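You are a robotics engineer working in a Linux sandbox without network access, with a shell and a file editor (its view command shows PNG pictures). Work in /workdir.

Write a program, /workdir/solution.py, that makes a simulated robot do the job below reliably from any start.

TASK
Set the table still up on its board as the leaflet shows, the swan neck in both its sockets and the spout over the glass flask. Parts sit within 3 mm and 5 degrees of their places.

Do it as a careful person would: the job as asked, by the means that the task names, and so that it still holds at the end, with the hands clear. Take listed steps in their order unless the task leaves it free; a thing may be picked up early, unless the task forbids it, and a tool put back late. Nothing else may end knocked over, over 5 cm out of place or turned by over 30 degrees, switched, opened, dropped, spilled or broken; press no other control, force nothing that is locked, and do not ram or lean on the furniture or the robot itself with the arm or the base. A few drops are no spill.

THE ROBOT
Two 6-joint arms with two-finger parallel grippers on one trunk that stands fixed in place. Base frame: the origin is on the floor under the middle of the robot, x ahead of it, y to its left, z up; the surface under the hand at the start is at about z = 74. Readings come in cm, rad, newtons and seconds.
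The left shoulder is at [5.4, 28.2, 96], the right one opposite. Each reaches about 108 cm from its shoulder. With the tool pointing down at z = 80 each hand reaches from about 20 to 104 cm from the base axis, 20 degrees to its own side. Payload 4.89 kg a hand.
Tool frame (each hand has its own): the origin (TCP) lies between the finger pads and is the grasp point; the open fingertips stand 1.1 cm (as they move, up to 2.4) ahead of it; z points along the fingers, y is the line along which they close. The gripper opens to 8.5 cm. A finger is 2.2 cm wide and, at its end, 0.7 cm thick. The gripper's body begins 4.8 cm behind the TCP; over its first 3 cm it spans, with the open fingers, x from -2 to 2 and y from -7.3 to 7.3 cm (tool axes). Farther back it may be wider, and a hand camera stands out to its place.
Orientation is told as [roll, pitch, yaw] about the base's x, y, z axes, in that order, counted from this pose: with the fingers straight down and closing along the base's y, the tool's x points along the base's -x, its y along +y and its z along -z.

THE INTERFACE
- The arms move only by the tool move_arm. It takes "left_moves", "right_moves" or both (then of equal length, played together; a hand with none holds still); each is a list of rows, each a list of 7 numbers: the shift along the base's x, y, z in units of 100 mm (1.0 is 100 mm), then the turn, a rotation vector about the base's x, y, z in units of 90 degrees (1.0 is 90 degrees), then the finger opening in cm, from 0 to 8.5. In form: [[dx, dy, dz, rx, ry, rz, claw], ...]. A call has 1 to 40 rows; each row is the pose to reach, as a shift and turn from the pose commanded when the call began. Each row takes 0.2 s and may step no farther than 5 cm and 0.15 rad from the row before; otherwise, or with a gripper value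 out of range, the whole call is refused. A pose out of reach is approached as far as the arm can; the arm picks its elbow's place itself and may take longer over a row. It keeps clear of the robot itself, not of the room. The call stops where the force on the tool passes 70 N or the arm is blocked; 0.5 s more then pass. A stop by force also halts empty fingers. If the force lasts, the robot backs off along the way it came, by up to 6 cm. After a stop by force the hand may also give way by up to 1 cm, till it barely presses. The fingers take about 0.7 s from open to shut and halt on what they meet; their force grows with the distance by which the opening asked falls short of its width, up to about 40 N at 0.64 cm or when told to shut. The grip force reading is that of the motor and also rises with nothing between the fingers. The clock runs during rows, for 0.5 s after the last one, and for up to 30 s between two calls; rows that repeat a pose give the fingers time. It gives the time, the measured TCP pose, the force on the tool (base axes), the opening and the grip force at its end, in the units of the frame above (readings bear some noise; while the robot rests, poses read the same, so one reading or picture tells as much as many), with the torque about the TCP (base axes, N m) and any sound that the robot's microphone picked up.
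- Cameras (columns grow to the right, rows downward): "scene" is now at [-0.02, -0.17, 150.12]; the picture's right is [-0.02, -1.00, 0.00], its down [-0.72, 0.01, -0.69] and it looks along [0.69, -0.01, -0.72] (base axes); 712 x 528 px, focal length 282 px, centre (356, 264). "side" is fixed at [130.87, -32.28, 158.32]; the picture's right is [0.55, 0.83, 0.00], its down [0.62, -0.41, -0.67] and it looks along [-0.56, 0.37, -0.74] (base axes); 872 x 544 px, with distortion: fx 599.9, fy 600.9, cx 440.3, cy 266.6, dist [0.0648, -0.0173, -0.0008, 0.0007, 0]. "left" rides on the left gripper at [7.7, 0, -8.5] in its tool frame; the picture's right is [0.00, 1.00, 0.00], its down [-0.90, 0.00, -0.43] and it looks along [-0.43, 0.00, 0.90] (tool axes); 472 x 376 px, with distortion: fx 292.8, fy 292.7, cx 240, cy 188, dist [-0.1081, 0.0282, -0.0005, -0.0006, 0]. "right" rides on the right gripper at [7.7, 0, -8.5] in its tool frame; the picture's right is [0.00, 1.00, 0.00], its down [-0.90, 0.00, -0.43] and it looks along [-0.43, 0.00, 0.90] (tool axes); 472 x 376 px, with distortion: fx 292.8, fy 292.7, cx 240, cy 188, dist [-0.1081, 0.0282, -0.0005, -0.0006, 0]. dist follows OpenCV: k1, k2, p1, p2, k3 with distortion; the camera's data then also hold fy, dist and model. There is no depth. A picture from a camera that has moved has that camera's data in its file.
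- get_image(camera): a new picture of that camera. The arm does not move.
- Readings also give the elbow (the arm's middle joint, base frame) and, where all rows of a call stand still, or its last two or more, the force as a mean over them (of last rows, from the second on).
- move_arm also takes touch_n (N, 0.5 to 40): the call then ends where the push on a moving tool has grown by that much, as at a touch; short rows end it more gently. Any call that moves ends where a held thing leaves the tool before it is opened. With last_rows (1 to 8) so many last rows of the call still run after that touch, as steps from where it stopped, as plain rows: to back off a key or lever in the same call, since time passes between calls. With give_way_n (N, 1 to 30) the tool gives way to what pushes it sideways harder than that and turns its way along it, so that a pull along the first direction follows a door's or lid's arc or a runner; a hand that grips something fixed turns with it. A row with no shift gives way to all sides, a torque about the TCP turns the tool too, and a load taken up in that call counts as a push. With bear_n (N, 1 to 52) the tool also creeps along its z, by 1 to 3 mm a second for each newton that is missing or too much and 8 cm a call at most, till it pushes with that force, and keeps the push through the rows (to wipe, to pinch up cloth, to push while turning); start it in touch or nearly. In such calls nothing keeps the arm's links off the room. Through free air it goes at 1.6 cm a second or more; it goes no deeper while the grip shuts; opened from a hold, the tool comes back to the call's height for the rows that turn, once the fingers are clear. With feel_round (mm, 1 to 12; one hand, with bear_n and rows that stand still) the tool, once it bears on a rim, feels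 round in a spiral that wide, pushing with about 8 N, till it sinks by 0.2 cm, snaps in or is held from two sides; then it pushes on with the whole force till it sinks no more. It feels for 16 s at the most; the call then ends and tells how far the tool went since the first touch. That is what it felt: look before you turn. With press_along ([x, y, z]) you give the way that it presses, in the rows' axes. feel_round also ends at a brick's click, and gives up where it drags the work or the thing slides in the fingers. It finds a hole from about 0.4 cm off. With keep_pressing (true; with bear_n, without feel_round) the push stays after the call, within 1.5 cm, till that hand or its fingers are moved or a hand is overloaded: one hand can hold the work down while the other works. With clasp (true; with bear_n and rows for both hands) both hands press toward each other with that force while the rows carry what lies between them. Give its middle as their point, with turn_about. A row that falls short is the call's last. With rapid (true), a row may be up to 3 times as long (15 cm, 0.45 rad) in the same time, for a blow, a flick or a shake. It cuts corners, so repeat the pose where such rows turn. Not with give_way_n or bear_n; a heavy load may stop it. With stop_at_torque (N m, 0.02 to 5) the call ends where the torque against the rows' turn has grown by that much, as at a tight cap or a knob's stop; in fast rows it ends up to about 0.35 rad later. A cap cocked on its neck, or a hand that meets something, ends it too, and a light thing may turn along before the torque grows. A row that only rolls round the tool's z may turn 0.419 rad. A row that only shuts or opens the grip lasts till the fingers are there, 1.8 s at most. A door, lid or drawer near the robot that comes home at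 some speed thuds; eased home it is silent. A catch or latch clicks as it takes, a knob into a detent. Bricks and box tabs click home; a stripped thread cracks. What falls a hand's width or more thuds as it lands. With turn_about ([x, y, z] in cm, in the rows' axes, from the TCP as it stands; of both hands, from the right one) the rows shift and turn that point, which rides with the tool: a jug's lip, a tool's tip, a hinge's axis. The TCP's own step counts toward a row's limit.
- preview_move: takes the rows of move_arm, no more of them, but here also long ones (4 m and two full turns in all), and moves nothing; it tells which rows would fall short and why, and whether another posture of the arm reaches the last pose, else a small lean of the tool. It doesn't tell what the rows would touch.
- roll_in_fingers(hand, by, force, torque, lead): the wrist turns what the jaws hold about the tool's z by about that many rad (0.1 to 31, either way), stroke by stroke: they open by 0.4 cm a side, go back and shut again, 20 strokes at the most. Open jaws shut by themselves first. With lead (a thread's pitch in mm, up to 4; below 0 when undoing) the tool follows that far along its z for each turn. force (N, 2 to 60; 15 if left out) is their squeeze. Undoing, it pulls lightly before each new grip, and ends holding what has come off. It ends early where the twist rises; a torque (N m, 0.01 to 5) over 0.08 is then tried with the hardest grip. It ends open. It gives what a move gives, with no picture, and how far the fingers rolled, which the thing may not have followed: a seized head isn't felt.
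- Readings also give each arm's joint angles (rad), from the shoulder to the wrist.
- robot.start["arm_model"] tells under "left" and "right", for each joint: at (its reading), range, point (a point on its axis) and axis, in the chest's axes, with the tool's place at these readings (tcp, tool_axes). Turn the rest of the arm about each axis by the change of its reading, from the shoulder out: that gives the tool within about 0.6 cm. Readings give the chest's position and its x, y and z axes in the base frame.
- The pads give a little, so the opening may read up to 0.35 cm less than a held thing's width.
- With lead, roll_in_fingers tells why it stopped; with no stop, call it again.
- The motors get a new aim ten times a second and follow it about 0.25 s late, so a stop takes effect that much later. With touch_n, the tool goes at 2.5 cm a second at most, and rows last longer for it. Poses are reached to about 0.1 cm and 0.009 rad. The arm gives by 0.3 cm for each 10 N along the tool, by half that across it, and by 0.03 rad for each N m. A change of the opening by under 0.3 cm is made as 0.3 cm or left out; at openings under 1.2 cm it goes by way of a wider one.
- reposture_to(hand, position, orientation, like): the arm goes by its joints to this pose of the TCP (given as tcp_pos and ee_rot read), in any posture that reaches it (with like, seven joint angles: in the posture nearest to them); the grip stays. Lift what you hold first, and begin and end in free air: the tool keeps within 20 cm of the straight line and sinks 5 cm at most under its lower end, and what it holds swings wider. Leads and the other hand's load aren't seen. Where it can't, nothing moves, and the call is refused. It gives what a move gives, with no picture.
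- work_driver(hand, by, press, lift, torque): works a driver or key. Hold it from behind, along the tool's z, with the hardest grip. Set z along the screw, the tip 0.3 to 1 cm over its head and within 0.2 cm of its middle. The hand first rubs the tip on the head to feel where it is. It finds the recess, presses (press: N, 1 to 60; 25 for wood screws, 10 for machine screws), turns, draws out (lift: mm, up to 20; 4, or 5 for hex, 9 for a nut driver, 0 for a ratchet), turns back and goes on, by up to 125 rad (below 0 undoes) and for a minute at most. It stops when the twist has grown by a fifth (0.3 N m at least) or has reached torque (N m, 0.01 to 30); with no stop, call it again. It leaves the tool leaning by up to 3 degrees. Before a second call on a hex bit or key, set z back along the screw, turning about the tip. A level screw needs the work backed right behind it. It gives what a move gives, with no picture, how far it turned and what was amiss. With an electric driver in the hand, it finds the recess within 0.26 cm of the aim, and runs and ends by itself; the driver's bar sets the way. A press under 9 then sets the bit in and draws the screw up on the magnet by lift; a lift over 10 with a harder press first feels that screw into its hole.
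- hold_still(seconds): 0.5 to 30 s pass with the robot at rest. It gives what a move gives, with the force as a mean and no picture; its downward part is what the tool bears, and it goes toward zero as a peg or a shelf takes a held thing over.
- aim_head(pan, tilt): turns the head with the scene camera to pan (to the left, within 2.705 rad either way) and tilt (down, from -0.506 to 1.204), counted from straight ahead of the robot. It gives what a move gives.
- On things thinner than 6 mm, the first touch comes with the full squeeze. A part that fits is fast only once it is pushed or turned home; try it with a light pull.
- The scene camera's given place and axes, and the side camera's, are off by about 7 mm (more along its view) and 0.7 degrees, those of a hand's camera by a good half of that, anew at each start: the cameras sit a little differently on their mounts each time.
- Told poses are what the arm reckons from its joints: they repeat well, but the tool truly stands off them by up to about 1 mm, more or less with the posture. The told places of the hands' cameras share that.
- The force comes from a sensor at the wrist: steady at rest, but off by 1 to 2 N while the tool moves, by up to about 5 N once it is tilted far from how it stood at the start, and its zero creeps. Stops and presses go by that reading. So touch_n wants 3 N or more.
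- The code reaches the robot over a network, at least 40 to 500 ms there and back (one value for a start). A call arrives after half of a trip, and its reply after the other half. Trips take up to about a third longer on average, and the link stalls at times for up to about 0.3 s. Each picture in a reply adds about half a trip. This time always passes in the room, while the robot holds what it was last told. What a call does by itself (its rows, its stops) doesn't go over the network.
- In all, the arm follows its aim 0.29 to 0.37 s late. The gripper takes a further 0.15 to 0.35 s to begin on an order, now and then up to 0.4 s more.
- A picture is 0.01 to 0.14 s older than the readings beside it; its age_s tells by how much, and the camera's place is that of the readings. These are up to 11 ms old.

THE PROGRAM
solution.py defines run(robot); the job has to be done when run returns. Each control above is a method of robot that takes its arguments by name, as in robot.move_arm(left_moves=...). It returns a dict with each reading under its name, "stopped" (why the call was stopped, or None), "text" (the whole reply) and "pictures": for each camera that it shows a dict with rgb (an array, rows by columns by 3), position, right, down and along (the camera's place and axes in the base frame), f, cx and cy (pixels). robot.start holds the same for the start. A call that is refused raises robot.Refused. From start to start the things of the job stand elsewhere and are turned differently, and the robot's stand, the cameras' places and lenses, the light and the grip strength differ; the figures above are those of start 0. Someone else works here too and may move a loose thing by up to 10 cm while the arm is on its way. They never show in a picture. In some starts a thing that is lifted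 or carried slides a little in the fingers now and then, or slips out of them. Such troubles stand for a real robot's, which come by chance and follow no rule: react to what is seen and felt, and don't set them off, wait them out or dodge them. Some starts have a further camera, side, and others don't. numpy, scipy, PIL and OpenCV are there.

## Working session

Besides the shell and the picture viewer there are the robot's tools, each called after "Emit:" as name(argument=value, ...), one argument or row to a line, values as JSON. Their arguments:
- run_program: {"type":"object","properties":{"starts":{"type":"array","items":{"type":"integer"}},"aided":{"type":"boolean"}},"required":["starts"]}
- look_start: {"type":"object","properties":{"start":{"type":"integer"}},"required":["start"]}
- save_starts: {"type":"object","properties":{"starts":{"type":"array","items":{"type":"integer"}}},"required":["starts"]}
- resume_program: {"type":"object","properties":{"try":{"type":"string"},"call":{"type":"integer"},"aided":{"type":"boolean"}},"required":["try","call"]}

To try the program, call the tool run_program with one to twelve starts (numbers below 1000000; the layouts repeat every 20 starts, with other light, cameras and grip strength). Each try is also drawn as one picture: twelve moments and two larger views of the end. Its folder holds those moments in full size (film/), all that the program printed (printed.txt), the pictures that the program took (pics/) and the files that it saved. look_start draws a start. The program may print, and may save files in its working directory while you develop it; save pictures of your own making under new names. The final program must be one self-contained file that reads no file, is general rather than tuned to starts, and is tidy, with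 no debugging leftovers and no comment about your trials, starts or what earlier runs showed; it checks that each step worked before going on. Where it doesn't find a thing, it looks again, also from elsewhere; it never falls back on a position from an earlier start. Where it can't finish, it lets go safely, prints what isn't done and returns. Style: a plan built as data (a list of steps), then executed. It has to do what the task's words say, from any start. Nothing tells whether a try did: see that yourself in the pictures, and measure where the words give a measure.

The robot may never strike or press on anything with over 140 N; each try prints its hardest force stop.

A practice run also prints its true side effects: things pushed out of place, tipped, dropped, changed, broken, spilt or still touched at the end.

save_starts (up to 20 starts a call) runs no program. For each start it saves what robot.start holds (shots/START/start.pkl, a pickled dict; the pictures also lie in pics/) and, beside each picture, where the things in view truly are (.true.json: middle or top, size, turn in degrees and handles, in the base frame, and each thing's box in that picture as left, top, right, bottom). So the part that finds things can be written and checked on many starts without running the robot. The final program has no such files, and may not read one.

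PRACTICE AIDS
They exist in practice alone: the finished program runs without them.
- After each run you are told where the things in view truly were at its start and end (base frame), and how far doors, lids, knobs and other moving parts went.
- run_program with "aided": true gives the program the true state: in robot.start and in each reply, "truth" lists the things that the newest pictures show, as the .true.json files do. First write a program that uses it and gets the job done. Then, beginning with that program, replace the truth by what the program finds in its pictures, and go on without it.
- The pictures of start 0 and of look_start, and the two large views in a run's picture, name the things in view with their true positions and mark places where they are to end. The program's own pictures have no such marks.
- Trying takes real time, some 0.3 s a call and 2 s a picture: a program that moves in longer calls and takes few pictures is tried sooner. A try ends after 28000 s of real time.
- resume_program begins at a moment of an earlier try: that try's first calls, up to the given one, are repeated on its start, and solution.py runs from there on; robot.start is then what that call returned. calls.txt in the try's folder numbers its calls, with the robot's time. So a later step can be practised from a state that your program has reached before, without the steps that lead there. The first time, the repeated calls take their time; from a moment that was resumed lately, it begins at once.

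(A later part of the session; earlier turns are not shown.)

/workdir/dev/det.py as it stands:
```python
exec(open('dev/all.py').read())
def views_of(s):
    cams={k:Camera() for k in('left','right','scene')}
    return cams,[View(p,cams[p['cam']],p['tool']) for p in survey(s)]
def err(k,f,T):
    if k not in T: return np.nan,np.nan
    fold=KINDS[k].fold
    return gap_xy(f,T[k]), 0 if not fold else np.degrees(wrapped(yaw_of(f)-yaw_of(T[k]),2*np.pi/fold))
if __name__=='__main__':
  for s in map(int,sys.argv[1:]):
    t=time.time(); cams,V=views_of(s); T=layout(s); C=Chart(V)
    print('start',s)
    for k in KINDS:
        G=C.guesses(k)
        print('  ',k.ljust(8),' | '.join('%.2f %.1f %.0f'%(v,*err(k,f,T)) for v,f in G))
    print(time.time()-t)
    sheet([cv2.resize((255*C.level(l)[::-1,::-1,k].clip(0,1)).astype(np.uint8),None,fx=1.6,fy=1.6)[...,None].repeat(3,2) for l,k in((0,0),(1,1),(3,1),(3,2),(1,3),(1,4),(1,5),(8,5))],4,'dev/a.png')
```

Emit:
run_program(
  starts=[21,24,25,28],
  aided=true,
)

```text
start 21: the program ran to its end; ended at 1473 s after 601 calls; force stops 0; side effects: none; picture: runs/023_start21/film.png
truly, at the start (base frame, cm): still board middle [71.9, 12.3, 79.1], turned 91.0 degrees; spirit burner middle [51.8, 11.8, 75.7], turned -150.0 degrees; iron trivet middle [70.2, 37.1, 76.2], turned -74.0 degrees; copper boiler middle [55.6, 41.8, 77.5], turned 168.0 degrees; brass sieve middle [52.9, 20.2, 75.7], turned -153.0 degrees; copper column middle [71.5, 48.8, 76.5], turned 101.0 degrees; onion dome middle [50.4, -8.9, 76.9], turned -21.0 degrees; copper cooler middle [60.4, -19.9, 78.5], turned -158.0 degrees; swan neck pipe middle [78.8, -14.3, 80.2], turned -98.0 degrees; glass flask middle [58.6, 0.4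, 76.5], turned -131.0 degrees; pipe rest middle [78.8, -14.3, 77.7], turned -98.0 degrees; leaflet middle [95.5, 43.1, 87.3], turned -104.0 degrees
truly, at the end (base frame, cm): still board middle [71.9, 12.3, 79.1], turned 91.0 degrees; spirit burner middle [71.9, 4.3, 77.5], turned -179.0 degrees; iron trivet middle [71.9, 4.2, 78.0], turned -30.0 degrees; copper boiler middle [71.9, 4.2, 83.2], turned 138.0 degrees; brass sieve middle [71.9, 4.2, 86.8], turned -144.0 degrees; copper column middle [71.9, 4.2, 88.2], turned 86.0 degrees; onion dome middle [71.9, 4.1, 92.6], turned -13.0 degrees; copper cooler middle [71.7, 19.0, 86.3], turned 91.0 degrees; swan neck pipe middle [74.6, 10.5, 93.0], turned 110.0 degrees; glass flask middle [71.8, 23.3, 78.3], turned 169.0 degrees
DROP burner -> tilt 0 call 52
Setback: dropped.
DROP sieve -> tilt 0 call 161
Setback: dropped.
Setback: it slipped out of the fingers.
Setback: it slipped out of the fingers.
DROP neck -> tilt 97 call 383
Setback: dropped.
Setback: the neck is nowhere to be seen.
Setback: the neck is nowhere to be seen.
Setback: the neck is nowhere to be seen.
Setback: the neck is nowhere to be seen.
Not in place: neck.
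highs | search bur, slid tri, search tri=done, search sie, slid col, search col=done, search dom, search dom, slid coo, search coo=done, search nec
final bur 0.14, tri 0.17, boi 0.17, sie 0.17, col 0.17, dom 0.24, fla 0.09, coo 0.08, nec 4.03 y19 t14

start 24: the program ran to its end; ended at 899 s after 382 calls; force stops 0; side effects: none; picture: runs/023_start24/film.png
truly, at the start (base frame, cm): still board middle [81.1, -3.3, 79.1], turned -167.0 degrees; spirit burner middle [58.9, 5.4, 75.7], turned -84.0 degrees; iron trivet middle [79.5, 26.2, 76.2], turned 1.0 degrees; copper boiler middle [60.5, 34.5, 77.5], turned -73.0 degrees; brass sieve middle [49.0, 18.1, 75.7], turned -178.0 degrees; copper column middle [74.9, 46.8, 76.5], turned -162.0 degrees; onion dome middle [58.2, 16.1, 76.9], turned 126.0 degrees; copper cooler middle [56.1, -21.2, 78.5], turned -144.0 degrees; swan neck pipe middle [81.4, -25.6, 80.2], turned -90.0 degrees; glass flask middle [59.5, -41.1, 76.5], turned 52.0 degrees; pipe rest middle [81.4, -25.6, 77.7], turned -90.0 degrees
truly, at the end (base frame, cm): still board middle [81.1, -3.3, 79.1], turned -167.0 degrees; spirit burner middle [88.9, -1.5, 77.5], turned -96.0 degrees; iron trivet middle [89.0, -1.5, 78.0], turned -47.0 degrees; copper boiler middle [89.0, -1.5, 83.2], turned -91.0 degrees; brass sieve middle [88.9, -1.5, 86.8], turned 151.0 degrees; copper column middle [89.0, -1.5, 88.2], turned 151.0 degrees; onion dome middle [88.9, -1.5, 92.6], turned 122.0 degrees; copper cooler middle [74.6, -4.8, 86.3], turned -167.0 degrees; swan neck pipe middle [82.6, -2.9, 94.4], turned -167.0 degrees; glass flask middle [70.4, -5.7, 78.3], turned -111.0 degrees
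Setback: the burner is not where it was.
DROP dome -> tilt 0 call 193
Setback: dropped.
DROP flask -> tilt 93 call 246
Setback: dropped.
The still is set up.
highs | search bur, slid tri, search tri=done, search dom, search fla, search fla, search nec=done
final bur 0.01, tri 0.11, boi 0.11, sie 0.01, col 0.11, dom 0.01, fla 0.08, coo 0.05, nec 0.07

start 25: the program ran to its end; ended at 998 s after 470 calls; force stops 0; side effects: none; picture: runs/023_start25/film.png
truly, at the start (base frame, cm): still board middle [92.0, -12.3, 79.1], turned -171.0 degrees; spirit burner middle [65.7, 24.7, 75.7], turned -177.0 degrees; iron trivet middle [77.2, 10.2, 76.2], turned -150.0 degrees; copper boiler middle [56.6, 12.6, 77.5], turned -64.0 degrees; brass sieve middle [65.4, -8.0, 75.7], turned 87.0 degrees; copper column middle [76.0, 31.4, 76.5], turned 98.0 degrees; onion dome middle [53.1, -1.5, 76.9], turned 165.0 degrees; copper cooler middle [55.2, -20.9, 78.5], turned -112.0 degrees; swan neck pipe middle [75.2, -41.4, 80.2], turned -119.0 degrees; glass flask middle [63.4, -42.9, 76.5], turned 163.0 degrees; pipe rest middle [75.2, -41.4, 77.7], turned -119.0 degrees; leaflet middle [101.1, 23.8, 87.3], turned -92.0 degrees
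truly, at the end (base frame, cm): still board middle [92.0, -12.3, 79.1], turned -171.0 degrees; spirit burner middle [100.0, -11.1, 77.5], turned -153.0 degrees; iron trivet middle [100.0, -11.0, 78.0], turned -171.0 degrees; copper boiler middle [100.0, -11.0, 83.2], turned -61.0 degrees; brass sieve middle [99.9, -11.0, 86.8], turned 97.0 degrees; copper column middle [100.0, -10.9, 88.2], turned 94.0 degrees; onion dome middle [100.0, -10.9, 92.6], turned 159.0 degrees; copper cooler middle [85.4, -13.4, 86.3], turned -170.0 degrees; swan neck pipe middle [93.5, -12.0, 94.4], turned -170.0 degrees; glass flask middle [81.1, -14.2, 78.3], turned -170.0 degrees
DROP boiler -> tilt 0 call 94
Setback: dropped.
Setback: it slipped out of the fingers.
DROP cooler -> tilt 0 call 260
Setback: dropped.
Setback: it slipped out of the fingers.
Setback: the neck does not go in.
The still is set up.
highs nec-0.48 nec0.25 | search boi, search col, search coo, search nec, search nec, slid nec, slid nec, slid nec, search nec, search nec=done
final bur 0.11, tri 0.11, boi 0.11, sie 0.05, col 0.18, dom 0.18, fla 0.18, coo 0.04, nec 0.07

start 28: the program ran to its end; ended at 1441 s after 610 calls; force stops 0; side effects: none; picture: runs/023_start28/film.png
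truly, at the start (base frame, cm): still board middle [70.7, -8.8, 79.1], turned 6.0 degrees; spirit burner middle [58.5, 3.6, 75.7], turned 77.0 degrees; iron trivet middle [69.5, 25.5, 76.2], turned -124.0 degrees; copper boiler middle [56.5, 40.2, 77.5], turned 86.0 degrees; brass sieve middle [54.8, 17.9, 75.7], turned -128.0 degrees; copper column middle [68.8, 39.6, 76.5], turned 165.0 degrees; onion dome middle [46.7, -12.8, 76.9], turned -154.0 degrees; copper cooler middle [56.3, -34.2, 78.5], turned 81.0 degrees; swan neck pipe middle [66.6, -27.6, 80.2], turned -77.0 degrees; glass flask middle [47.0, -38.2, 76.5], turned 114.0 degrees; pipe rest middle [66.6, -27.6, 77.7], turned -77.0 degrees; leaflet middle [91.9, 30.8, 87.3], turned -100.0 degrees
truly, at the end (base frame, cm): still board middle [70.7, -8.7, 79.1], turned 6.0 degrees; spirit burner middle [62.7, -9.5, 77.5], turned 3.0 degrees; iron trivet middle [62.7, -9.6, 78.0], turned -114.0 degrees; copper boiler middle [62.7, -9.5, 83.2], turned 31.0 degrees; brass sieve middle [62.8, -9.5, 86.8], turned -131.0 degrees; copper column middle [62.8, -9.5, 88.2], turned 126.0 degrees; onion dome middle [62.7, -9.5, 92.6], turned -148.0 degrees; copper cooler middle [77.4, -8.0, 86.3], turned 6.0 degrees; swan neck pipe middle [69.7, -27.8, 75.7], turned -64.0 degrees; glass flask middle [81.6, -7.7, 78.3], turned 135.0 degrees
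DROP burner -> tilt 0 call 52
Setback: dropped.
DROP sieve -> tilt 0 call 147
Setback: dropped.
DROP neck -> tilt 97 call 289
Setback: dropped.
Setback: the neck is nowhere to be seen.
Setback: the neck is nowhere to be seen.
Setback: no grip brings the neck to its place.
Setback: the neck is nowhere to be seen.
Setback: the neck is nowhere to be seen.
Not in place: neck.
highs nec1.10 | search bur, search sie, search nec, search nec, search nec, search nec
final bur 0.06, tri 0.08, boi 0.06, sie 0.07, col 0.07, dom 0.06, fla 0.15, coo 0.02, nec 26.20 y-70 t119
```

```bash
cd /workdir; awk '/== neck/{f=1} f' runs/023_start21/log.txt | cut -c1-260 | grep -vE "sweep|look_round" | head -120
```

```text
== neck
365   move l 7 approach/travel/park t 843.1 [72.98, 23.18, 108.01] F [-0.5, -0.4, 0.3] M [0.06, -0.07, -0.04] w 8.51 0.1  
366   move l 17 approach/travel/park t 847.5 [37.96, 61.94, 112.0] F [0.2, -0.7, 0.5] M [0.09, 0.0, -0.01] w 8.51 0.1  
367   move r 27 approach/travel t 853.7 [78.84, -13.85, 100.11] F [-0.2, -0.2, 0.0] M [0.03, -0.02, 0.01] w 8.48 0.0  
368   look 111 approach TRUE [78.8, -14.3, 80.2] y-98 t0 z75.4
   refind 0 neck err [-0.01, -0.02, -0.01] -0.6 [0.8, 0.84, 0.84, 0.84, 193.0]
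369   move r 11 approach/travel t 857.3 [78.86, -13.84, 89.66] F [-0.1, 0.6, -0.1] M [-0.08, -0.05, 0.02] w 8.48 0.0  
370   look 112 approach TRUE [78.8, -14.3, 80.2] y-98 t0 z75.4
   refind 0 neck err [0.01, -0.04, -0.01] -0.7 [0.71, 0.71, 0.74, 0.98, 227.0]
   move right cost 0.8 tilt 8 w 1.0 True
371   move r 1 take t 859.6 [78.86, -13.84, 89.68] F [-0.1, 0.9, -0.1] M [-0.12, -0.05, 0.03] w 3.25 0.1  
372   move r 16 take t 863.6 [78.9, -13.86, 83.52] F [-0.1, 1.0, 0.3] M [-0.13, -0.02, 0.03] w 3.25 0.0  
373   look 113 take TRUE [78.8, -14.3, 80.2] y-98 t0 z75.4
   refind 0 neck err [0.01, -0.06, -0.02] -0.8 [0.59, 0.58, 0.69, 0.99, 233.0]
374   move r 1 take t 865.9 [78.9, -13.86, 83.57] F [0.3, 0.5, 0.7] M [-0.06, -0.04, 0.03] w 1.09 20.8  
375   hold r 0 take t 867.1 [78.9, -13.86, 83.57] F [0.5, 0.5, 1.0] M [-0.07, -0.01, 0.02] w 1.09 21.0  
376   look 114 take TRUE [78.8, -14.3, 80.3] y-98 t1 z75.4
377   move r 7 take t 869.8 [78.93, -13.86, 85.58] F [0.0, 0.4, -1.4] M [-0.06, -0.02, -0.01] w 1.09 21.1  TRUE [78.8, -14.3, 82.3] y-98 t1 z77.4 inhand [0.0, -0.1, 3.3]
378   move r 38 seat/hover/travel/travel t 879.0 [49.86, -4.66, 82.5] F [-0.2, 1.5, -1.5] M [-0.23, -0.02, 0.01] w 1.09 21.3  TRUE [50.3, -6.5, 79.7] y0 t32 z75.1 inhand [0.0, 0.0, 3.4]
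379   move r 3 seat/hover/travel t 881.1 [49.86, -4.66, 82.51] F [-0.2, 1.5, -0.6] M [-0.22, -0.03, 0.02] w 4.09 0.1  TRUE [49.1, -7.5, 74.8] y-31 t97 z73.1 inhand [1.9, 1.9, 7.8]
380   hold r 0 seat/hover/travel t 883.8 [49.86, -4.66, 82.51] F [0.2, 1.6, -0.2] M [-0.2, 0.03, -0.02] w 4.09 0.1  TRUE [49.1, -7.5, 74.8] y-31 t97 z73.1 inhand [1.9, 1.9, 7.8]
381   move r 10 seat/hover/travel t 886.6 [49.88, -4.64, 94.99] F [0.0, 1.6, -0.8] M [-0.22, -0.04, -0.03] w 4.09 0.1  TRUE [49.1, -7.5, 74.8] y-31 t97 z73.1 inhand [3.3, 8.9, 18.1]
382   hold r 0 seat/hover/travel t 889.3 [49.88, -4.63, 94.99] F [-0.4, 1.7, -0.5] M [-0.19, -0.07, 0.0] w 4.09 0.1  TRUE [49.1, -7.5, 74.8] y-31 t97 z73.1 inhand [3.3, 8.9, 18.1]
383   look 115 seat/hover/travel TRUE [49.1, -7.5, 74.8] y-31 t97 z73.1
   TROUBLE dropped
384   move r 1 unload/let_go t 891.0 [49.88, -4.64, 94.99] F [0.0, 1.7, -0.5] M [-0.2, -0.03, -0.03] w 2.16 0.0  
385   hold r 0 unload/let_go t 892.2 [49.88, -4.64, 94.99] F [-0.4, 1.4, -0.8] M [-0.19, -0.08, 0.0] w 2.16 0.1  
386   move r 9 unload/let_go t 894.9 [49.84, -4.62, 101.05] F [0.4, 2.0, -0.9] M [-0.27, 0.01, -0.06] w 2.16 0.1  
   NOTE search neck err [2.49, 4.0, 2.39] 0.6 lean 98 False
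== neck
399   move r 7 approach/travel/park t 930.5 [46.01, -5.11, 107.99] F [-0.2, 0.9, 0.6] M [-0.11, -0.02, 0.0] w 8.51 0.1  
400   move r 16 approach/travel/park t 934.6 [38.0, -62.06, 111.95] F [0.1, 0.8, 0.9] M [-0.11, 0.01, 0.01] w 8.51 0.1  
401   move l 37 approach/travel t 942.8 [55.04, -10.62, 80.82] F [0.7, -1.1, -0.1] M [0.12, 0.09, 0.08] w 8.51 0.1  
402   look 119 approach TRUE [49.1, -7.5, 74.8] y-31 t97 z73.1
   refind 0 neck err [2.54, 3.97, 2.4] 0.3 [0.47, 0.45, 0.86, 0.67, 322.0]
   move left cost 7.7 tilt -38 w 1.0 True
403   move l 1 take t 945.0 [55.03, -10.72, 80.82] F [0.3, -1.3, -0.1] M [0.15, 0.06, 0.05] w 3.19 0.0  
404   move l 12 take t 948.2 [55.06, -10.72, 76.74] F [0.8, -1.7, 0.2] M [0.18, 0.15, 0.11] w 3.19 0.1  
405   look 120 take TRUE [49.1, -7.5, 74.8] y-31 t97 z73.1
   refind 0 neck err [2.54, 3.96, 2.41] 0.2 [0.42, 0.32, 0.8, 0.57, 160.0]
406   move l 1 take t 950.3 [55.06, -10.72, 76.75] F [1.1, -1.3, 0.1] M [0.2, 0.15, 0.1] w 1.12 20.8  
407   hold l 0 take t 951.5 [55.06, -10.72, 76.75] F [1.2, -1.3, 0.4] M [0.17, 0.19, 0.11] w 1.12 21.1  
408   look 121 take TRUE [49.3, -7.8, 74.8] y-30 t96 z73.2
409   move l 7 take t 954.2 [55.05, -10.7, 78.77] F [0.4, -1.5, -1.5] M [0.22, 0.0, 0.03] w 1.09 20.6  TRUE [49.2, -7.9, 76.6] y-28 t96 z75.1 inhand [-2.0, -6.3, 1.6]
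410   move l 40 seat/hover/travel t 963.3 [65.7, 9.6, 98.02] F [-0.7, -0.8, 0.1] M [0.2, -0.04, 0.11] w 1.09 20.7  TRUE [64.8, 2.7, 97.6] y64 t28 z92.9 inhand [-2.2, -6.3, 2.0]
411   move l 16 seat/hover/travel t 967.4 [69.62, 17.11, 96.46] F [-0.3, -1.8, -0.4] M [0.18, 0.09, 0.24] w 1.09 20.9  TRUE [72.6, 10.8, 97.3] y97 t2 z92.2 inhand [-2.3, -6.3, 2.0]
412   look 122 seat/hover/line_up TRUE [72.6, 10.8, 97.3] y97 t2 z92.2 inhand [-2.3, -6.3, 2.0]
   line_up neck err [-0.68, -0.04, 0.12] -6.5 dome err [0.01, 0.05, 0.08]  cooler err [0.11, -0.03, 0.08] 0.3
413   move l 1 seat/hover t 969.0 [69.62, 17.11, 96.53] F [-0.2, -1.6, -0.6] M [0.15, 0.07, 0.22] w 1.09 20.5  TRUE [72.6, 10.8, 97.4] y97 t2 z92.3 inhand [-2.3, -6.3, 2.0]
414   move l 30 seat/lower t 975.2 [69.62, 17.13, 93.78] F [-0.6, -1.6, 0.9] M [0.15, 0.1, 0.19] w 1.12 21.2 stopped in row 27 (left hand): touch's line, as far along as the tool got TRUE [72.7, 10.8, 94.6] y98 t1 z89.6 inhand [-2.3, -6.3, 2.2]
415   hold l 0 seat/lower t 976.4 [69.62, 17.14, 93.78] F [-0.7, -1.3, 0.5] M [0.14, 0.09, 0.17] w 1.12 20.8  TRUE [72.7, 10.8, 94.6] y98 t1 z89.6 inhand [-2.3, -6.3, 2.2]
   lower high -0.03 xy [-0.01, 0.03] turn [0.0, -0.005, -0.006]
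416   look 123 seat TRUE [72.7, 10.8, 94.6] y98 t1 z89.6 inhand [-2.3, -6.3, 2.2]
417   move l 1 seat/let_go t 978.4 [69.62, 17.14, 93.79] F [-0.5, -1.2, 0.6] M [0.09, 0.08, 0.18] w 2.21 0.1  
418   hold l 0 seat/let_go t 979.6 [69.62, 17.13, 93.78] F [-0.8, -1.1, 0.6] M [0.07, 0.06, 0.17] w 2.21 0.0  
419   move l 12 seat/let_go t 982.8 [69.64, 17.1, 104.04] F [-0.8, -1.3, -0.1] M [0.11, -0.01, 0.16] w 2.21 0.0  
420   look 124 seat/inspect TRUE [74.6, 10.5, 93.0] y110 t14 z86.6
   TROUBLE the neck is nowhere to be seen
   TROUBLE the neck is nowhere to be seen
   TROUBLE the neck is nowhere to be seen
   TROUBLE the neck is nowhere to be seen
bur-0.06 tri-0.09 boi-0.06 sie-0.09 col-0.11 dom-0.04 fla-0.06 coo-0.02 nec-0.03
FINAL burner [0.0, 0.14, -0.0] 0 0
FINAL trivet [-0.1, 0.14, -0.0] -1.0000000000000142 0
FINAL boiler [-0.1, 0.14, 0.0] 0 0
FINAL sieve [-0.1, 0.14, -0.0] 0 0
FINAL column [-0.1, 0.14, 0.0] 0 0
FINAL dome [-0.2, 0.14, 0.0] 0 0
FINAL flask [0.0, -0.09, -0.0] 0 0
FINAL cooler [-0.02, 0.08, -0.0] 0.0 0
FINAL neck [-0.35, -2.67, -3.0] 18.99999999999999 14
```

View /workdir/runs/023_start21/film.png

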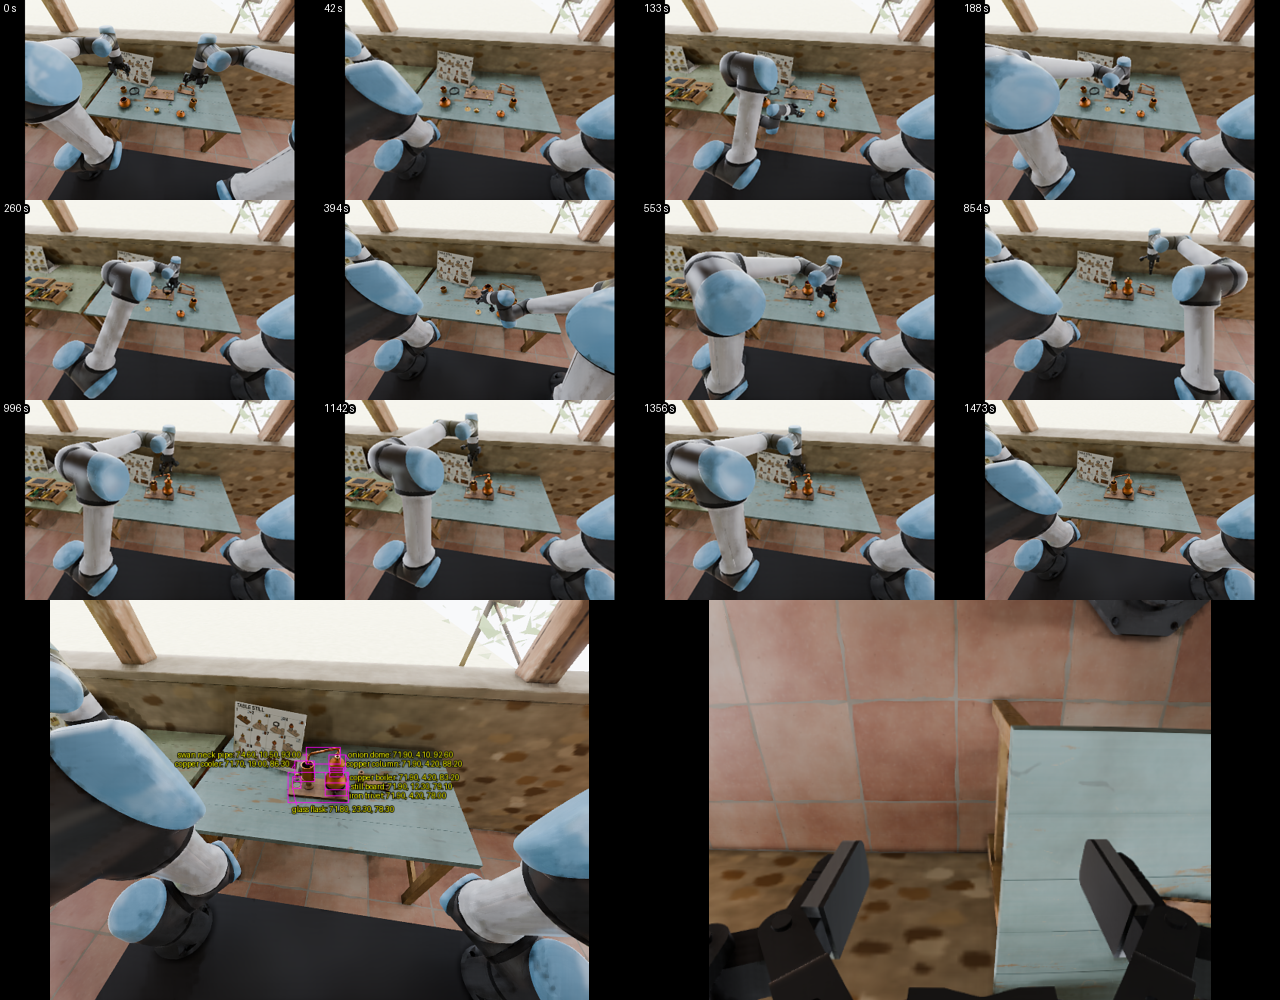

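```bash
cd /workdir; awk '/== neck/{f=1} f' runs/023_start28/log.txt | cut -c1-230 | grep -vE "sweep|look_round" | tail -n +20 | head -90
```

```text
286   hold r 0 seat/hover/travel t 638.2 [44.19, 7.51, 82.61] F [0.4, 0.9, 0.9] M [-0.14, 0.07, 0.01] w 4.03 0.1  TRUE [46.5, 7.8, 74.8] y68 t97 z73.1 inhand [-0.3, 2.5, 7.8]
287   move r 10 seat/hover/travel t 641.0 [44.19, 7.51, 95.0] F [0.8, 0.9, -0.3] M [-0.12, 0.04, -0.01] w 4.03 0.1  TRUE [46.5, 7.8, 74.8] y68 t97 z73.1 inhand [-0.4, 9.5, 18.0]
288   hold r 0 seat/hover/travel t 643.5 [44.19, 7.52, 95.0] F [0.5, 0.9, -0.2] M [-0.11, 0.01, -0.01] w 4.03 0.1  TRUE [46.5, 7.8, 74.8] y68 t97 z73.1 inhand [-0.4, 9.5, 18.0]
289   look 92 seat/hover/travel TRUE [46.5, 7.8, 74.8] y68 t97 z73.1
   TROUBLE dropped
290   move r 1 unload/let_go t 645.2 [44.19, 7.52, 95.0] F [0.6, 0.7, -0.3] M [-0.1, 0.03, 0.01] w 2.16 0.0  
291   hold r 0 unload/let_go t 646.2 [44.19, 7.52, 95.0] F [0.6, 1.2, -0.3] M [-0.15, 0.02, -0.03] w 2.16 0.1  
292   move r 8 unload/let_go t 648.6 [44.2, 7.46, 100.96] F [0.3, 0.6, 0.1] M [-0.09, 0.02, 0.01] w 2.16 0.0  
   NOTE search neck err [-4.37, 1.86, 1.86] -0.1 lean 93 False
== neck
305   move r 40 approach/travel t 687.3 [48.54, 14.11, 86.11] F [0.7, -0.7, 1.5] M [0.06, 0.02, -0.02] w 8.48 0.0  
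306   move r 6 approach/travel t 689.2 [48.51, 14.18, 80.56] F [1.0, -0.5, 1.4] M [0.02, 0.04, -0.02] w 8.48 0.0  
307   look 96 approach TRUE [46.5, 7.8, 74.8] y68 t97 z73.1
   refind 0 neck err [-4.43, 1.75, 1.87] 0.4 [0.46, 0.47, 0.79, 0.75, 216.0]
   move right cost 12.7 tilt 33 w 1.0 False
308   move r 1 take t 691.1 [48.4, 14.12, 80.59] F [1.0, -0.4, 1.0] M [0.06, 0.07, 0.0] w 3.15 0.0  
309   move r 11 take t 694.1 [48.43, 14.12, 76.88] F [1.2, -0.7, 1.3] M [0.05, 0.09, -0.02] w 3.15 0.1  
310   look 97 take TRUE [46.5, 7.8, 74.8] y68 t97 z73.1
   refind 0 neck err [-4.47, 1.7, 1.89] 0.9 [0.69, 0.53, 0.82, 0.85, 192.0]
311   move r 1 take t 695.9 [48.45, 14.15, 76.87] F [0.9, -1.0, 1.9] M [0.06, 0.07, -0.09] w 1.11 25.9  
312   hold r 0 take t 697.0 [48.45, 14.15, 76.87] F [0.5, -0.6, 1.7] M [0.02, 0.05, -0.05] w 1.11 25.6  
313   look 98 take TRUE [46.6, 8.0, 74.8] y68 t96 z73.2
314   move r 7 take t 699.3 [48.4, 14.09, 78.72] F [0.8, -0.3, -0.3] M [0.08, 0.04, -0.01] w 1.11 26.2  TRUE [46.7, 7.9, 76.6] y70 t96 z75.0 inhand [1.9, 6.3, 1.6]
315   move r 40 put_down/travel t 708.8 [61.96, -15.16, 103.35] F [-0.4, 0.2, -0.8] M [-0.06, -0.12, 0.05] w 1.11 25.6  TRUE [55.2, -15.1, 102.7] y-20 t39 z98.2 inhand [1.9, 6.3, 1.6]
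316   move r 30 put_down/travel t 715.5 [70.36, -33.44, 82.08] F [0.7, -1.3, 0.3] M [0.1, -0.09, -0.17] w 1.11 25.7  TRUE [66.6, -27.8, 82.9] y-76 t3 z77.8 inhand [2.0, 6.3, 1.6]
317   move r 28 put_down/lower t 720.4 [70.3, -33.45, 79.87] F [0.8, -0.9, 1.3] M [0.1, -0.06, -0.12] w 1.07 25.7 stopped in row 21 (right hand): touch's line, as far along as the tool got TRUE [66.6, -27.8, 80.9] y-77 t4 z75.6 in
318   hold r 0 put_down/lower t 721.4 [70.31, -33.44, 79.89] F [1.0, -0.9, 1.1] M [0.07, -0.08, -0.13] w 1.07 26.2  TRUE [66.6, -27.8, 80.9] y-77 t4 z75.7 inhand [2.1, 6.3, 1.5]
319   move r 10 put_down/lower t 724.2 [70.31, -33.45, 79.82] F [1.4, -1.0, 4.0] M [0.16, -0.01, -0.14] w 1.07 26.1  TRUE [66.7, -27.8, 80.9] y-77 t4 z75.6 inhand [2.1, 6.3, 1.4]
320   move r 10 put_down/lower t 726.9 [70.33, -33.44, 79.78] F [1.2, -1.1, 4.7] M [0.16, -0.02, -0.11] w 1.07 25.4  TRUE [66.7, -27.8, 80.9] y-77 t4 z75.5 inhand [2.1, 6.3, 1.4]
   lower high 0.20 xy [-0.0, -0.03] turn [0.005, 0.005, 0.001]
321   move r 1 put_down/let_go t 728.2 [70.34, -33.44, 79.74] F [0.8, -0.7, 1.4] M [0.08, -0.1, -0.11] w 2.21 0.1  
322   hold r 0 put_down/let_go t 729.3 [70.34, -33.44, 79.74] F [0.6, -0.6, 1.4] M [0.08, -0.11, -0.11] w 2.21 0.1  
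323   move r 12 put_down/let_go t 732.4 [70.05, -33.42, 90.04] F [1.0, -0.7, 1.0] M [0.08, -0.01, -0.13] w 2.21 0.0  
   NOTE search neck err [-4.53, -1.28, 1.95] -0.1 lean 95 False
== neck
336   move r 31 approach/travel t 768.5 [58.09, -36.35, 80.58] F [0.4, -0.9, 0.7] M [0.09, -0.04, -0.09] w 8.48 0.1  
337   look 102 approach TRUE [56.4, -30.0, 74.8] y-74 t97 z73.1
   refind 0 neck err [-4.57, -1.25, 1.95] -0.3 [0.54, 0.41, 0.76, 0.71, 269.0]
   move right cost 7.3 tilt -45 w 1.0 False
338   move r 1 take t 770.5 [58.09, -36.35, 80.59] F [0.4, -1.0, 0.7] M [0.11, -0.02, -0.11] w 3.19 0.0  
339   move r 12 take t 773.6 [58.02, -36.31, 76.49] F [0.3, -0.7, 0.9] M [0.06, -0.04, -0.07] w 3.19 0.1  
340   look 103 take TRUE [56.4, -30.0, 74.8] y-74 t97 z73.1
   refind 0 neck err [-4.58, -1.24, 1.95] -0.5 [0.47, 0.44, 0.69, 0.62, 149.0]
341   move r 1 take t 775.2 [58.02, -36.31, 76.53] F [0.0, -0.7, 2.5] M [0.07, -0.05, -0.08] w 1.07 25.9  
342   hold r 0 take t 776.3 [58.02, -36.31, 76.53] F [0.1, -0.8, 2.7] M [0.09, -0.05, -0.1] w 1.07 25.9  
343   look 104 take TRUE [57.1, -30.0, 74.8] y-79 t96 z73.1
344   move r 7 take t 778.6 [58.0, -36.32, 78.44] F [0.0, -0.5, -0.9] M [-0.02, 0.03, -0.08] w 1.07 25.8  TRUE [57.0, -30.0, 76.7] y-79 t96 z75.0 inhand [-1.9, 6.3, 0.9]
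345   move r 30 put_down/travel t 785.5 [66.21, -34.46, 82.38] F [1.2, 1.2, 0.2] M [-0.18, 0.16, -0.06] w 1.07 25.9  TRUE [67.1, -27.8, 82.9] y-80 t4 z78.0 inhand [-2.1, 6.3, 1.3]
346   move r 28 put_down/lower t 789.3 [66.2, -34.47, 80.79] F [1.2, 0.9, -0.1] M [-0.15, 0.12, -0.01] w 1.07 25.9 stopped in row 16 (right hand): touch's line, as far along as the tool got TRUE [67.1, -27.8, 81.4] y-80 t4 z76.4 i
347   hold r 0 put_down/lower t 790.4 [66.21, -34.48, 80.83] F [1.3, 1.1, -0.2] M [-0.16, 0.13, -0.03] w 1.07 25.8  TRUE [67.1, -27.8, 81.5] y-80 t4 z76.4 inhand [-2.2, 6.3, 1.2]
348   move r 10 put_down/lower t 793.1 [66.22, -34.49, 80.26] F [1.6, 0.5, 2.3] M [0.02, 0.12, -0.08] w 1.11 25.7  TRUE [67.1, -27.9, 81.1] y-80 t5 z75.8 inhand [-2.2, 6.2, 1.2]
349   move r 10 put_down/lower t 795.8 [66.17, -34.52, 80.05] F [2.0, 0.2, 3.4] M [0.14, 0.12, -0.03] w 1.11 25.7  TRUE [67.1, -27.9, 81.0] y-80 t5 z75.6 inhand [-2.4, 6.2, 1.1]
350   move r 10 put_down/lower t 798.6 [66.14, -34.49, 79.99] F [1.9, 0.5, 3.5] M [0.14, 0.15, -0.05] w 1.11 25.6  TRUE [67.1, -27.9, 81.0] y-80 t5 z75.5 inhand [-2.4, 6.2, 1.1]
351   move r 10 put_down/lower t 801.3 [66.15, -34.52, 79.91] F [1.9, 0.3, 3.9] M [0.16, 0.17, -0.04] w 1.11 26.2  TRUE [67.1, -28.0, 80.9] y-80 t6 z75.5 inhand [-2.4, 6.1, 1.1]
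   lower high 0.05 xy [-0.02, -0.04] turn [0.022, -0.002, -0.001]
352   move r 1 put_down/let_go t 802.6 [66.24, -34.53, 79.8] F [1.2, 1.2, 0.9] M [-0.16, 0.17, -0.06] w 2.21 0.0  
353   hold r 0 put_down/let_go t 803.7 [66.24, -34.53, 79.8] F [1.1, 1.1, 0.8] M [-0.14, 0.14, -0.05] w 2.21 0.1  
354   move r 12 put_down/let_go t 806.8 [66.2, -34.51, 89.99] F [1.0, 1.2, 0.0] M [-0.12, 0.03, -0.05] w 2.21 0.0  
   NOTE search neck err [-4.81, -1.25, 3.85] 1.7 lean 98 False
== neck
367   move r 31 approach/travel t 842.1 [73.42, -33.9, 80.97] F [0.5, -0.7, 1.1] M [0.11, -0.07, -0.08] w 8.53 0.0  
368   look 108 approach TRUE [72.0, -27.5, 75.5] y-77 t114 z71.8
   refind 0 neck err [-4.8, -1.18, 3.85] 1.7 [0.44, 0.36, 0.79, 0.69, 263.0]
   move right cost 6.1 tilt -48 w 1.0 False
369   move r 1 take t 844.0 [73.43, -33.8, 80.95] F [0.5, -0.9, 1.1] M [0.11, -0.07, -0.11] w 3.15 0.0  
370   move r 12 take t 847.2 [73.39, -33.81, 76.71] F [0.5, -0.9, 0.9] M [0.11, -0.04, -0.12] w 3.15 0.1  
371   look 109 take TRUE [72.0, -27.5, 75.5] y-77 t114 z71.8
   refind 0 neck err [-4.8, -1.08, 3.85] 1.9 [0.53, 0.29, 0.85, 0.6, 136.0]
372   move r 1 take t 848.8 [73.39, -33.81, 76.72] F [0.3, -0.3, 1.6] M [0.05, -0.06, -0.08] w 1.11 25.6  
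373   hold r 0 take t 849.9 [73.39, -33.81, 76.72] F [0.1, -0.5, 1.6] M [0.05, -0.07, -0.1] w 1.11 25.5  
374   look 110 take TRUE [72.6, -27.5, 75.5] y-82 t114 z71.8
375   move r 7 take t 852.2 [73.45, -33.82, 78.73] F [0.3, -0.7, -0.6] M [0.02, 0.04, -0.13] w 1.07 25.8  TRUE [72.7, -27.6, 77.5] y-82 t114 z73.7 inhand [-1.7, 6.1, 0.4]
376   move r 31 put_down/travel t 859.3 [65.83, -34.65, 82.29] F [1.2, 1.2, 0.4] M [-0.22, 0.18, -0.01] w 1.07 25.6  TRUE [66.3, -28.2, 83.3] y-75 t18 z77.8 inhand [-1.9, 6.2, 0.7]
377   move r 28 put_down/lower t 862.9 [65.83, -34.64, 80.92] F [1.5, 1.1, 1.7] M [-0.19, 0.2, -0.02] w 1.07 25.8 stopped in row 15 (right hand): touch's line, as far along as the tool got TRUE [66.3, -28.2, 81.9] y-75 t18 z76.4 i
378   hold r 0 put_down/lower t 864.0 [65.83, -34.64, 80.92] F [1.4, 1.1, 1.6] M [-0.2, 0.19, -0.01] w 1.07 25.9  TRUE [66.3, -28.2, 81.9] y-75 t18 z76.4 inhand [-1.9, 6.2, 0.8]
379   move r 10 put_down/lower t 866.7 [65.82, -34.64, 80.91] F [1.5, 1.0, 4.3] M [-0.19, 0.16, 0.01] w 1.07 25.6  TRUE [66.3, -28.2, 81.9] y-75 t18 z76.4 inhand [-1.9, 6.2, 0.8]
   lower high 1.10 xy [0.0, -0.01] turn [0.001, 0.001, 0.002]
380   move r 1 put_down/let_go t 868.0 [65.8, -34.63, 80.8] F [1.7, 0.9, 1.3] M [-0.13, 0.22, 0.0] w 2.21 0.0  
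381   hold r 0 put_down/let_go t 869.1 [65.8, -34.64, 80.8] F [1.5, 1.0, 1.1] M [-0.14, 0.19, -0.01] w 2.21 0.1  
382   move r 12 put_down/let_go t 872.2 [65.8, -34.63, 90.78] F [1.0, 1.0, 0.2] M [-0.13, 0.06, -0.04] w 2.21 0.2  
   TROUBLE the neck is nowhere to be seen
   TROUBLE the neck is nowhere to be seen
   NOTE search neck err [45.69, -16.59, 3.67] -44.5 lean 100 False
== neck
   TROUBLE no grip brings the neck to its place
   TROUBLE the neck is nowhere to be seen
   TROUBLE the neck is nowhere to be seen
bur-0.01 tri-0.01 boi0.01 sie-0.02 col-0.04 dom-0.05 fla-0.10 coo-0.00 nec0.20 nec0.05 nec1.10
FINAL burner [-0.04, 0.04, -0.0] 0 0
FINAL trivet [-0.05, -0.06, -0.0] -2.5444437451708134e-14 0
```

```bash
cd /workdir; for d in runs/0*; do if [ -f $d/log.txt ]; then s=$(awk '/^== /{p=$2} /TROUBLE it slipped/{printf "%s ", p} /NOTE slid/{printf "(%s) ", substr(p,1,3)}' $d/log.txt); echo "$(basename $d): $s"; fi; done | grep -v ': $' | tail -70; ls runs | wc -l
```

```text
019_start0: (tri) (col) (nec) 
019_start2: dome 
019_start3: (tri) (tri) (coo) (coo) 
019_start5: (col) (col) 
019_start7: (sie) (fla) 
019_start9: dome (dom) (coo) 
020_start4: (tri) 
021_start21: sieve (sie) (fla) (coo) (coo) 
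022_start21: (col) (coo) 
022_start25: (coo) neck neck 
022_start28: cooler neck 
023_start21: (tri) (col) dome dome (coo) 
023_start24: (tri) 
023_start25: column neck (nec) (nec) (nec) 
71
```

```bash
cd /workdir; for r in 022_start25 022_start28 023_start25; do echo "#### $r"; awk '/== neck/{f=1} f' runs/$r/log.txt | grep -B3 -A14 "slipped" | cut -c1-220 | grep -E "TRUE|TROUBLE|NOTE" | sed -E 's/ F \[.*\] M \[[^]]*\]//' | head -16; done; cat /tmp/t8.py
```

```text
#### 022_start25
323   look 101 take TRUE [63.8, 0.9, 74.8] y104 t96 z73.2
324   move l 7 take t 675.4 [61.8, 7.05, 78.8] w 1.08 38.7  TRUE [63.8, 1.0, 76.7] y104 t96 z75.1 inhand [-1.9, -6.3, 1.5]
   TROUBLE it slipped out of the fingers
332   look 102 search/look_round TRUE [61.2, 0.1, 74.8] y59 t97 z73.1
336   look 103 search/look_round TRUE [61.2, 0.1, 74.8] y59 t97 z73.1
350   look 107 take TRUE [61.9, 0.0, 74.8] y64 t96 z73.1
351   move r 7 take t 736.4 [64.64, 5.72, 78.38] w 1.12 38.5  TRUE [61.9, 0.0, 76.8] y63 t97 z75.1 inhand [-1.7, -6.3, 0.5]
   TROUBLE it slipped out of the fingers
359   look 108 search/look_round TRUE [60.1, 2.1, 74.8] y66 t97 z73.1
363   look 109 search/look_round TRUE [60.1, 2.1, 74.8] y66 t97 z73.1
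#### 022_start28
312   look 98 take TRUE [66.7, -27.6, 80.2] y-77 t1 z75.4
313   move r 7 take t 682.2 [66.51, -27.21, 85.61] w 1.07 26.6  TRUE [66.6, -27.6, 82.2] y-78 t1 z77.4 inhand [-0.4, 0.0, 3.4]
   TROUBLE it slipped out of the fingers
321   look 99 search/look_round TRUE [62.8, -25.8, 75.6] y-92 t116 z71.6
325   look 100 search/look_round TRUE [62.8, -25.8, 75.6] y-92 t116 z71.6
#### 023_start25
306   look 98 take TRUE [75.3, -41.4, 80.2] y-119 t0 z75.4
307   move r 7 take t 626.7 [75.39, -41.38, 85.48] w 1.08 38.7  TRUE [75.2, -41.4, 82.2] y-119 t0 z77.4 inhand [1.6, 0.2, 2.9]
   TROUBLE it slipped out of the fingers
315   look 99 search/look_round TRUE [70.0, -1.7, 74.8] y115 t97 z73.1
319   look 100 search/look_round TRUE [70.0, -1.7, 74.8] y115 t97 z73.1
exec(open('dev/det.py').read().split("if __name__")[0])
class R: pass
rng=np.random.default_rng(1)
for k in sys.argv[1:]:
  for st in stances_of(k)[1:3]:
    out=[]; t=time.time()
    for s in (21,24,26,29,31,33):
        T=layout(s); r=R(); r.start=pickle.load(open(f'shots/{s%20}/start.pkl','rb')); arms=[Arm(r,h) for h in HANDS]
        cams,V=views_of(s); O=Chart(V[:1]).table(); J=R(); J.things=T
        src=T[k][:3,3].copy(); src[2]=74
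        for q in PLAN:
            if q.part==k: break
            T[q.part]=T['board']@pose(q.seat)
        if k=='neck': src=np.array([O[0,0]+18,-12,74])
        T[k]=pose(src,UP*rng.uniform(0,7))@st
        m,fin=next_move(arms,O,T,k,T['board']@pose(q.seat),Job.lifts(J,q))
        out.append('none' if m is None else '%s%s %.0f>%.0f c%.0f'%('' if fin else '>',m.arm.hand[0],*[np.degrees(np.arctan2(-f[2,0],-f[2,2])) for f in (m.take,m.leave)],m.cost))
    print(k,round(np.degrees(lean_of(st))),'%.0fs'%(time.time()-t),' | '.join(out),flush=True)
```

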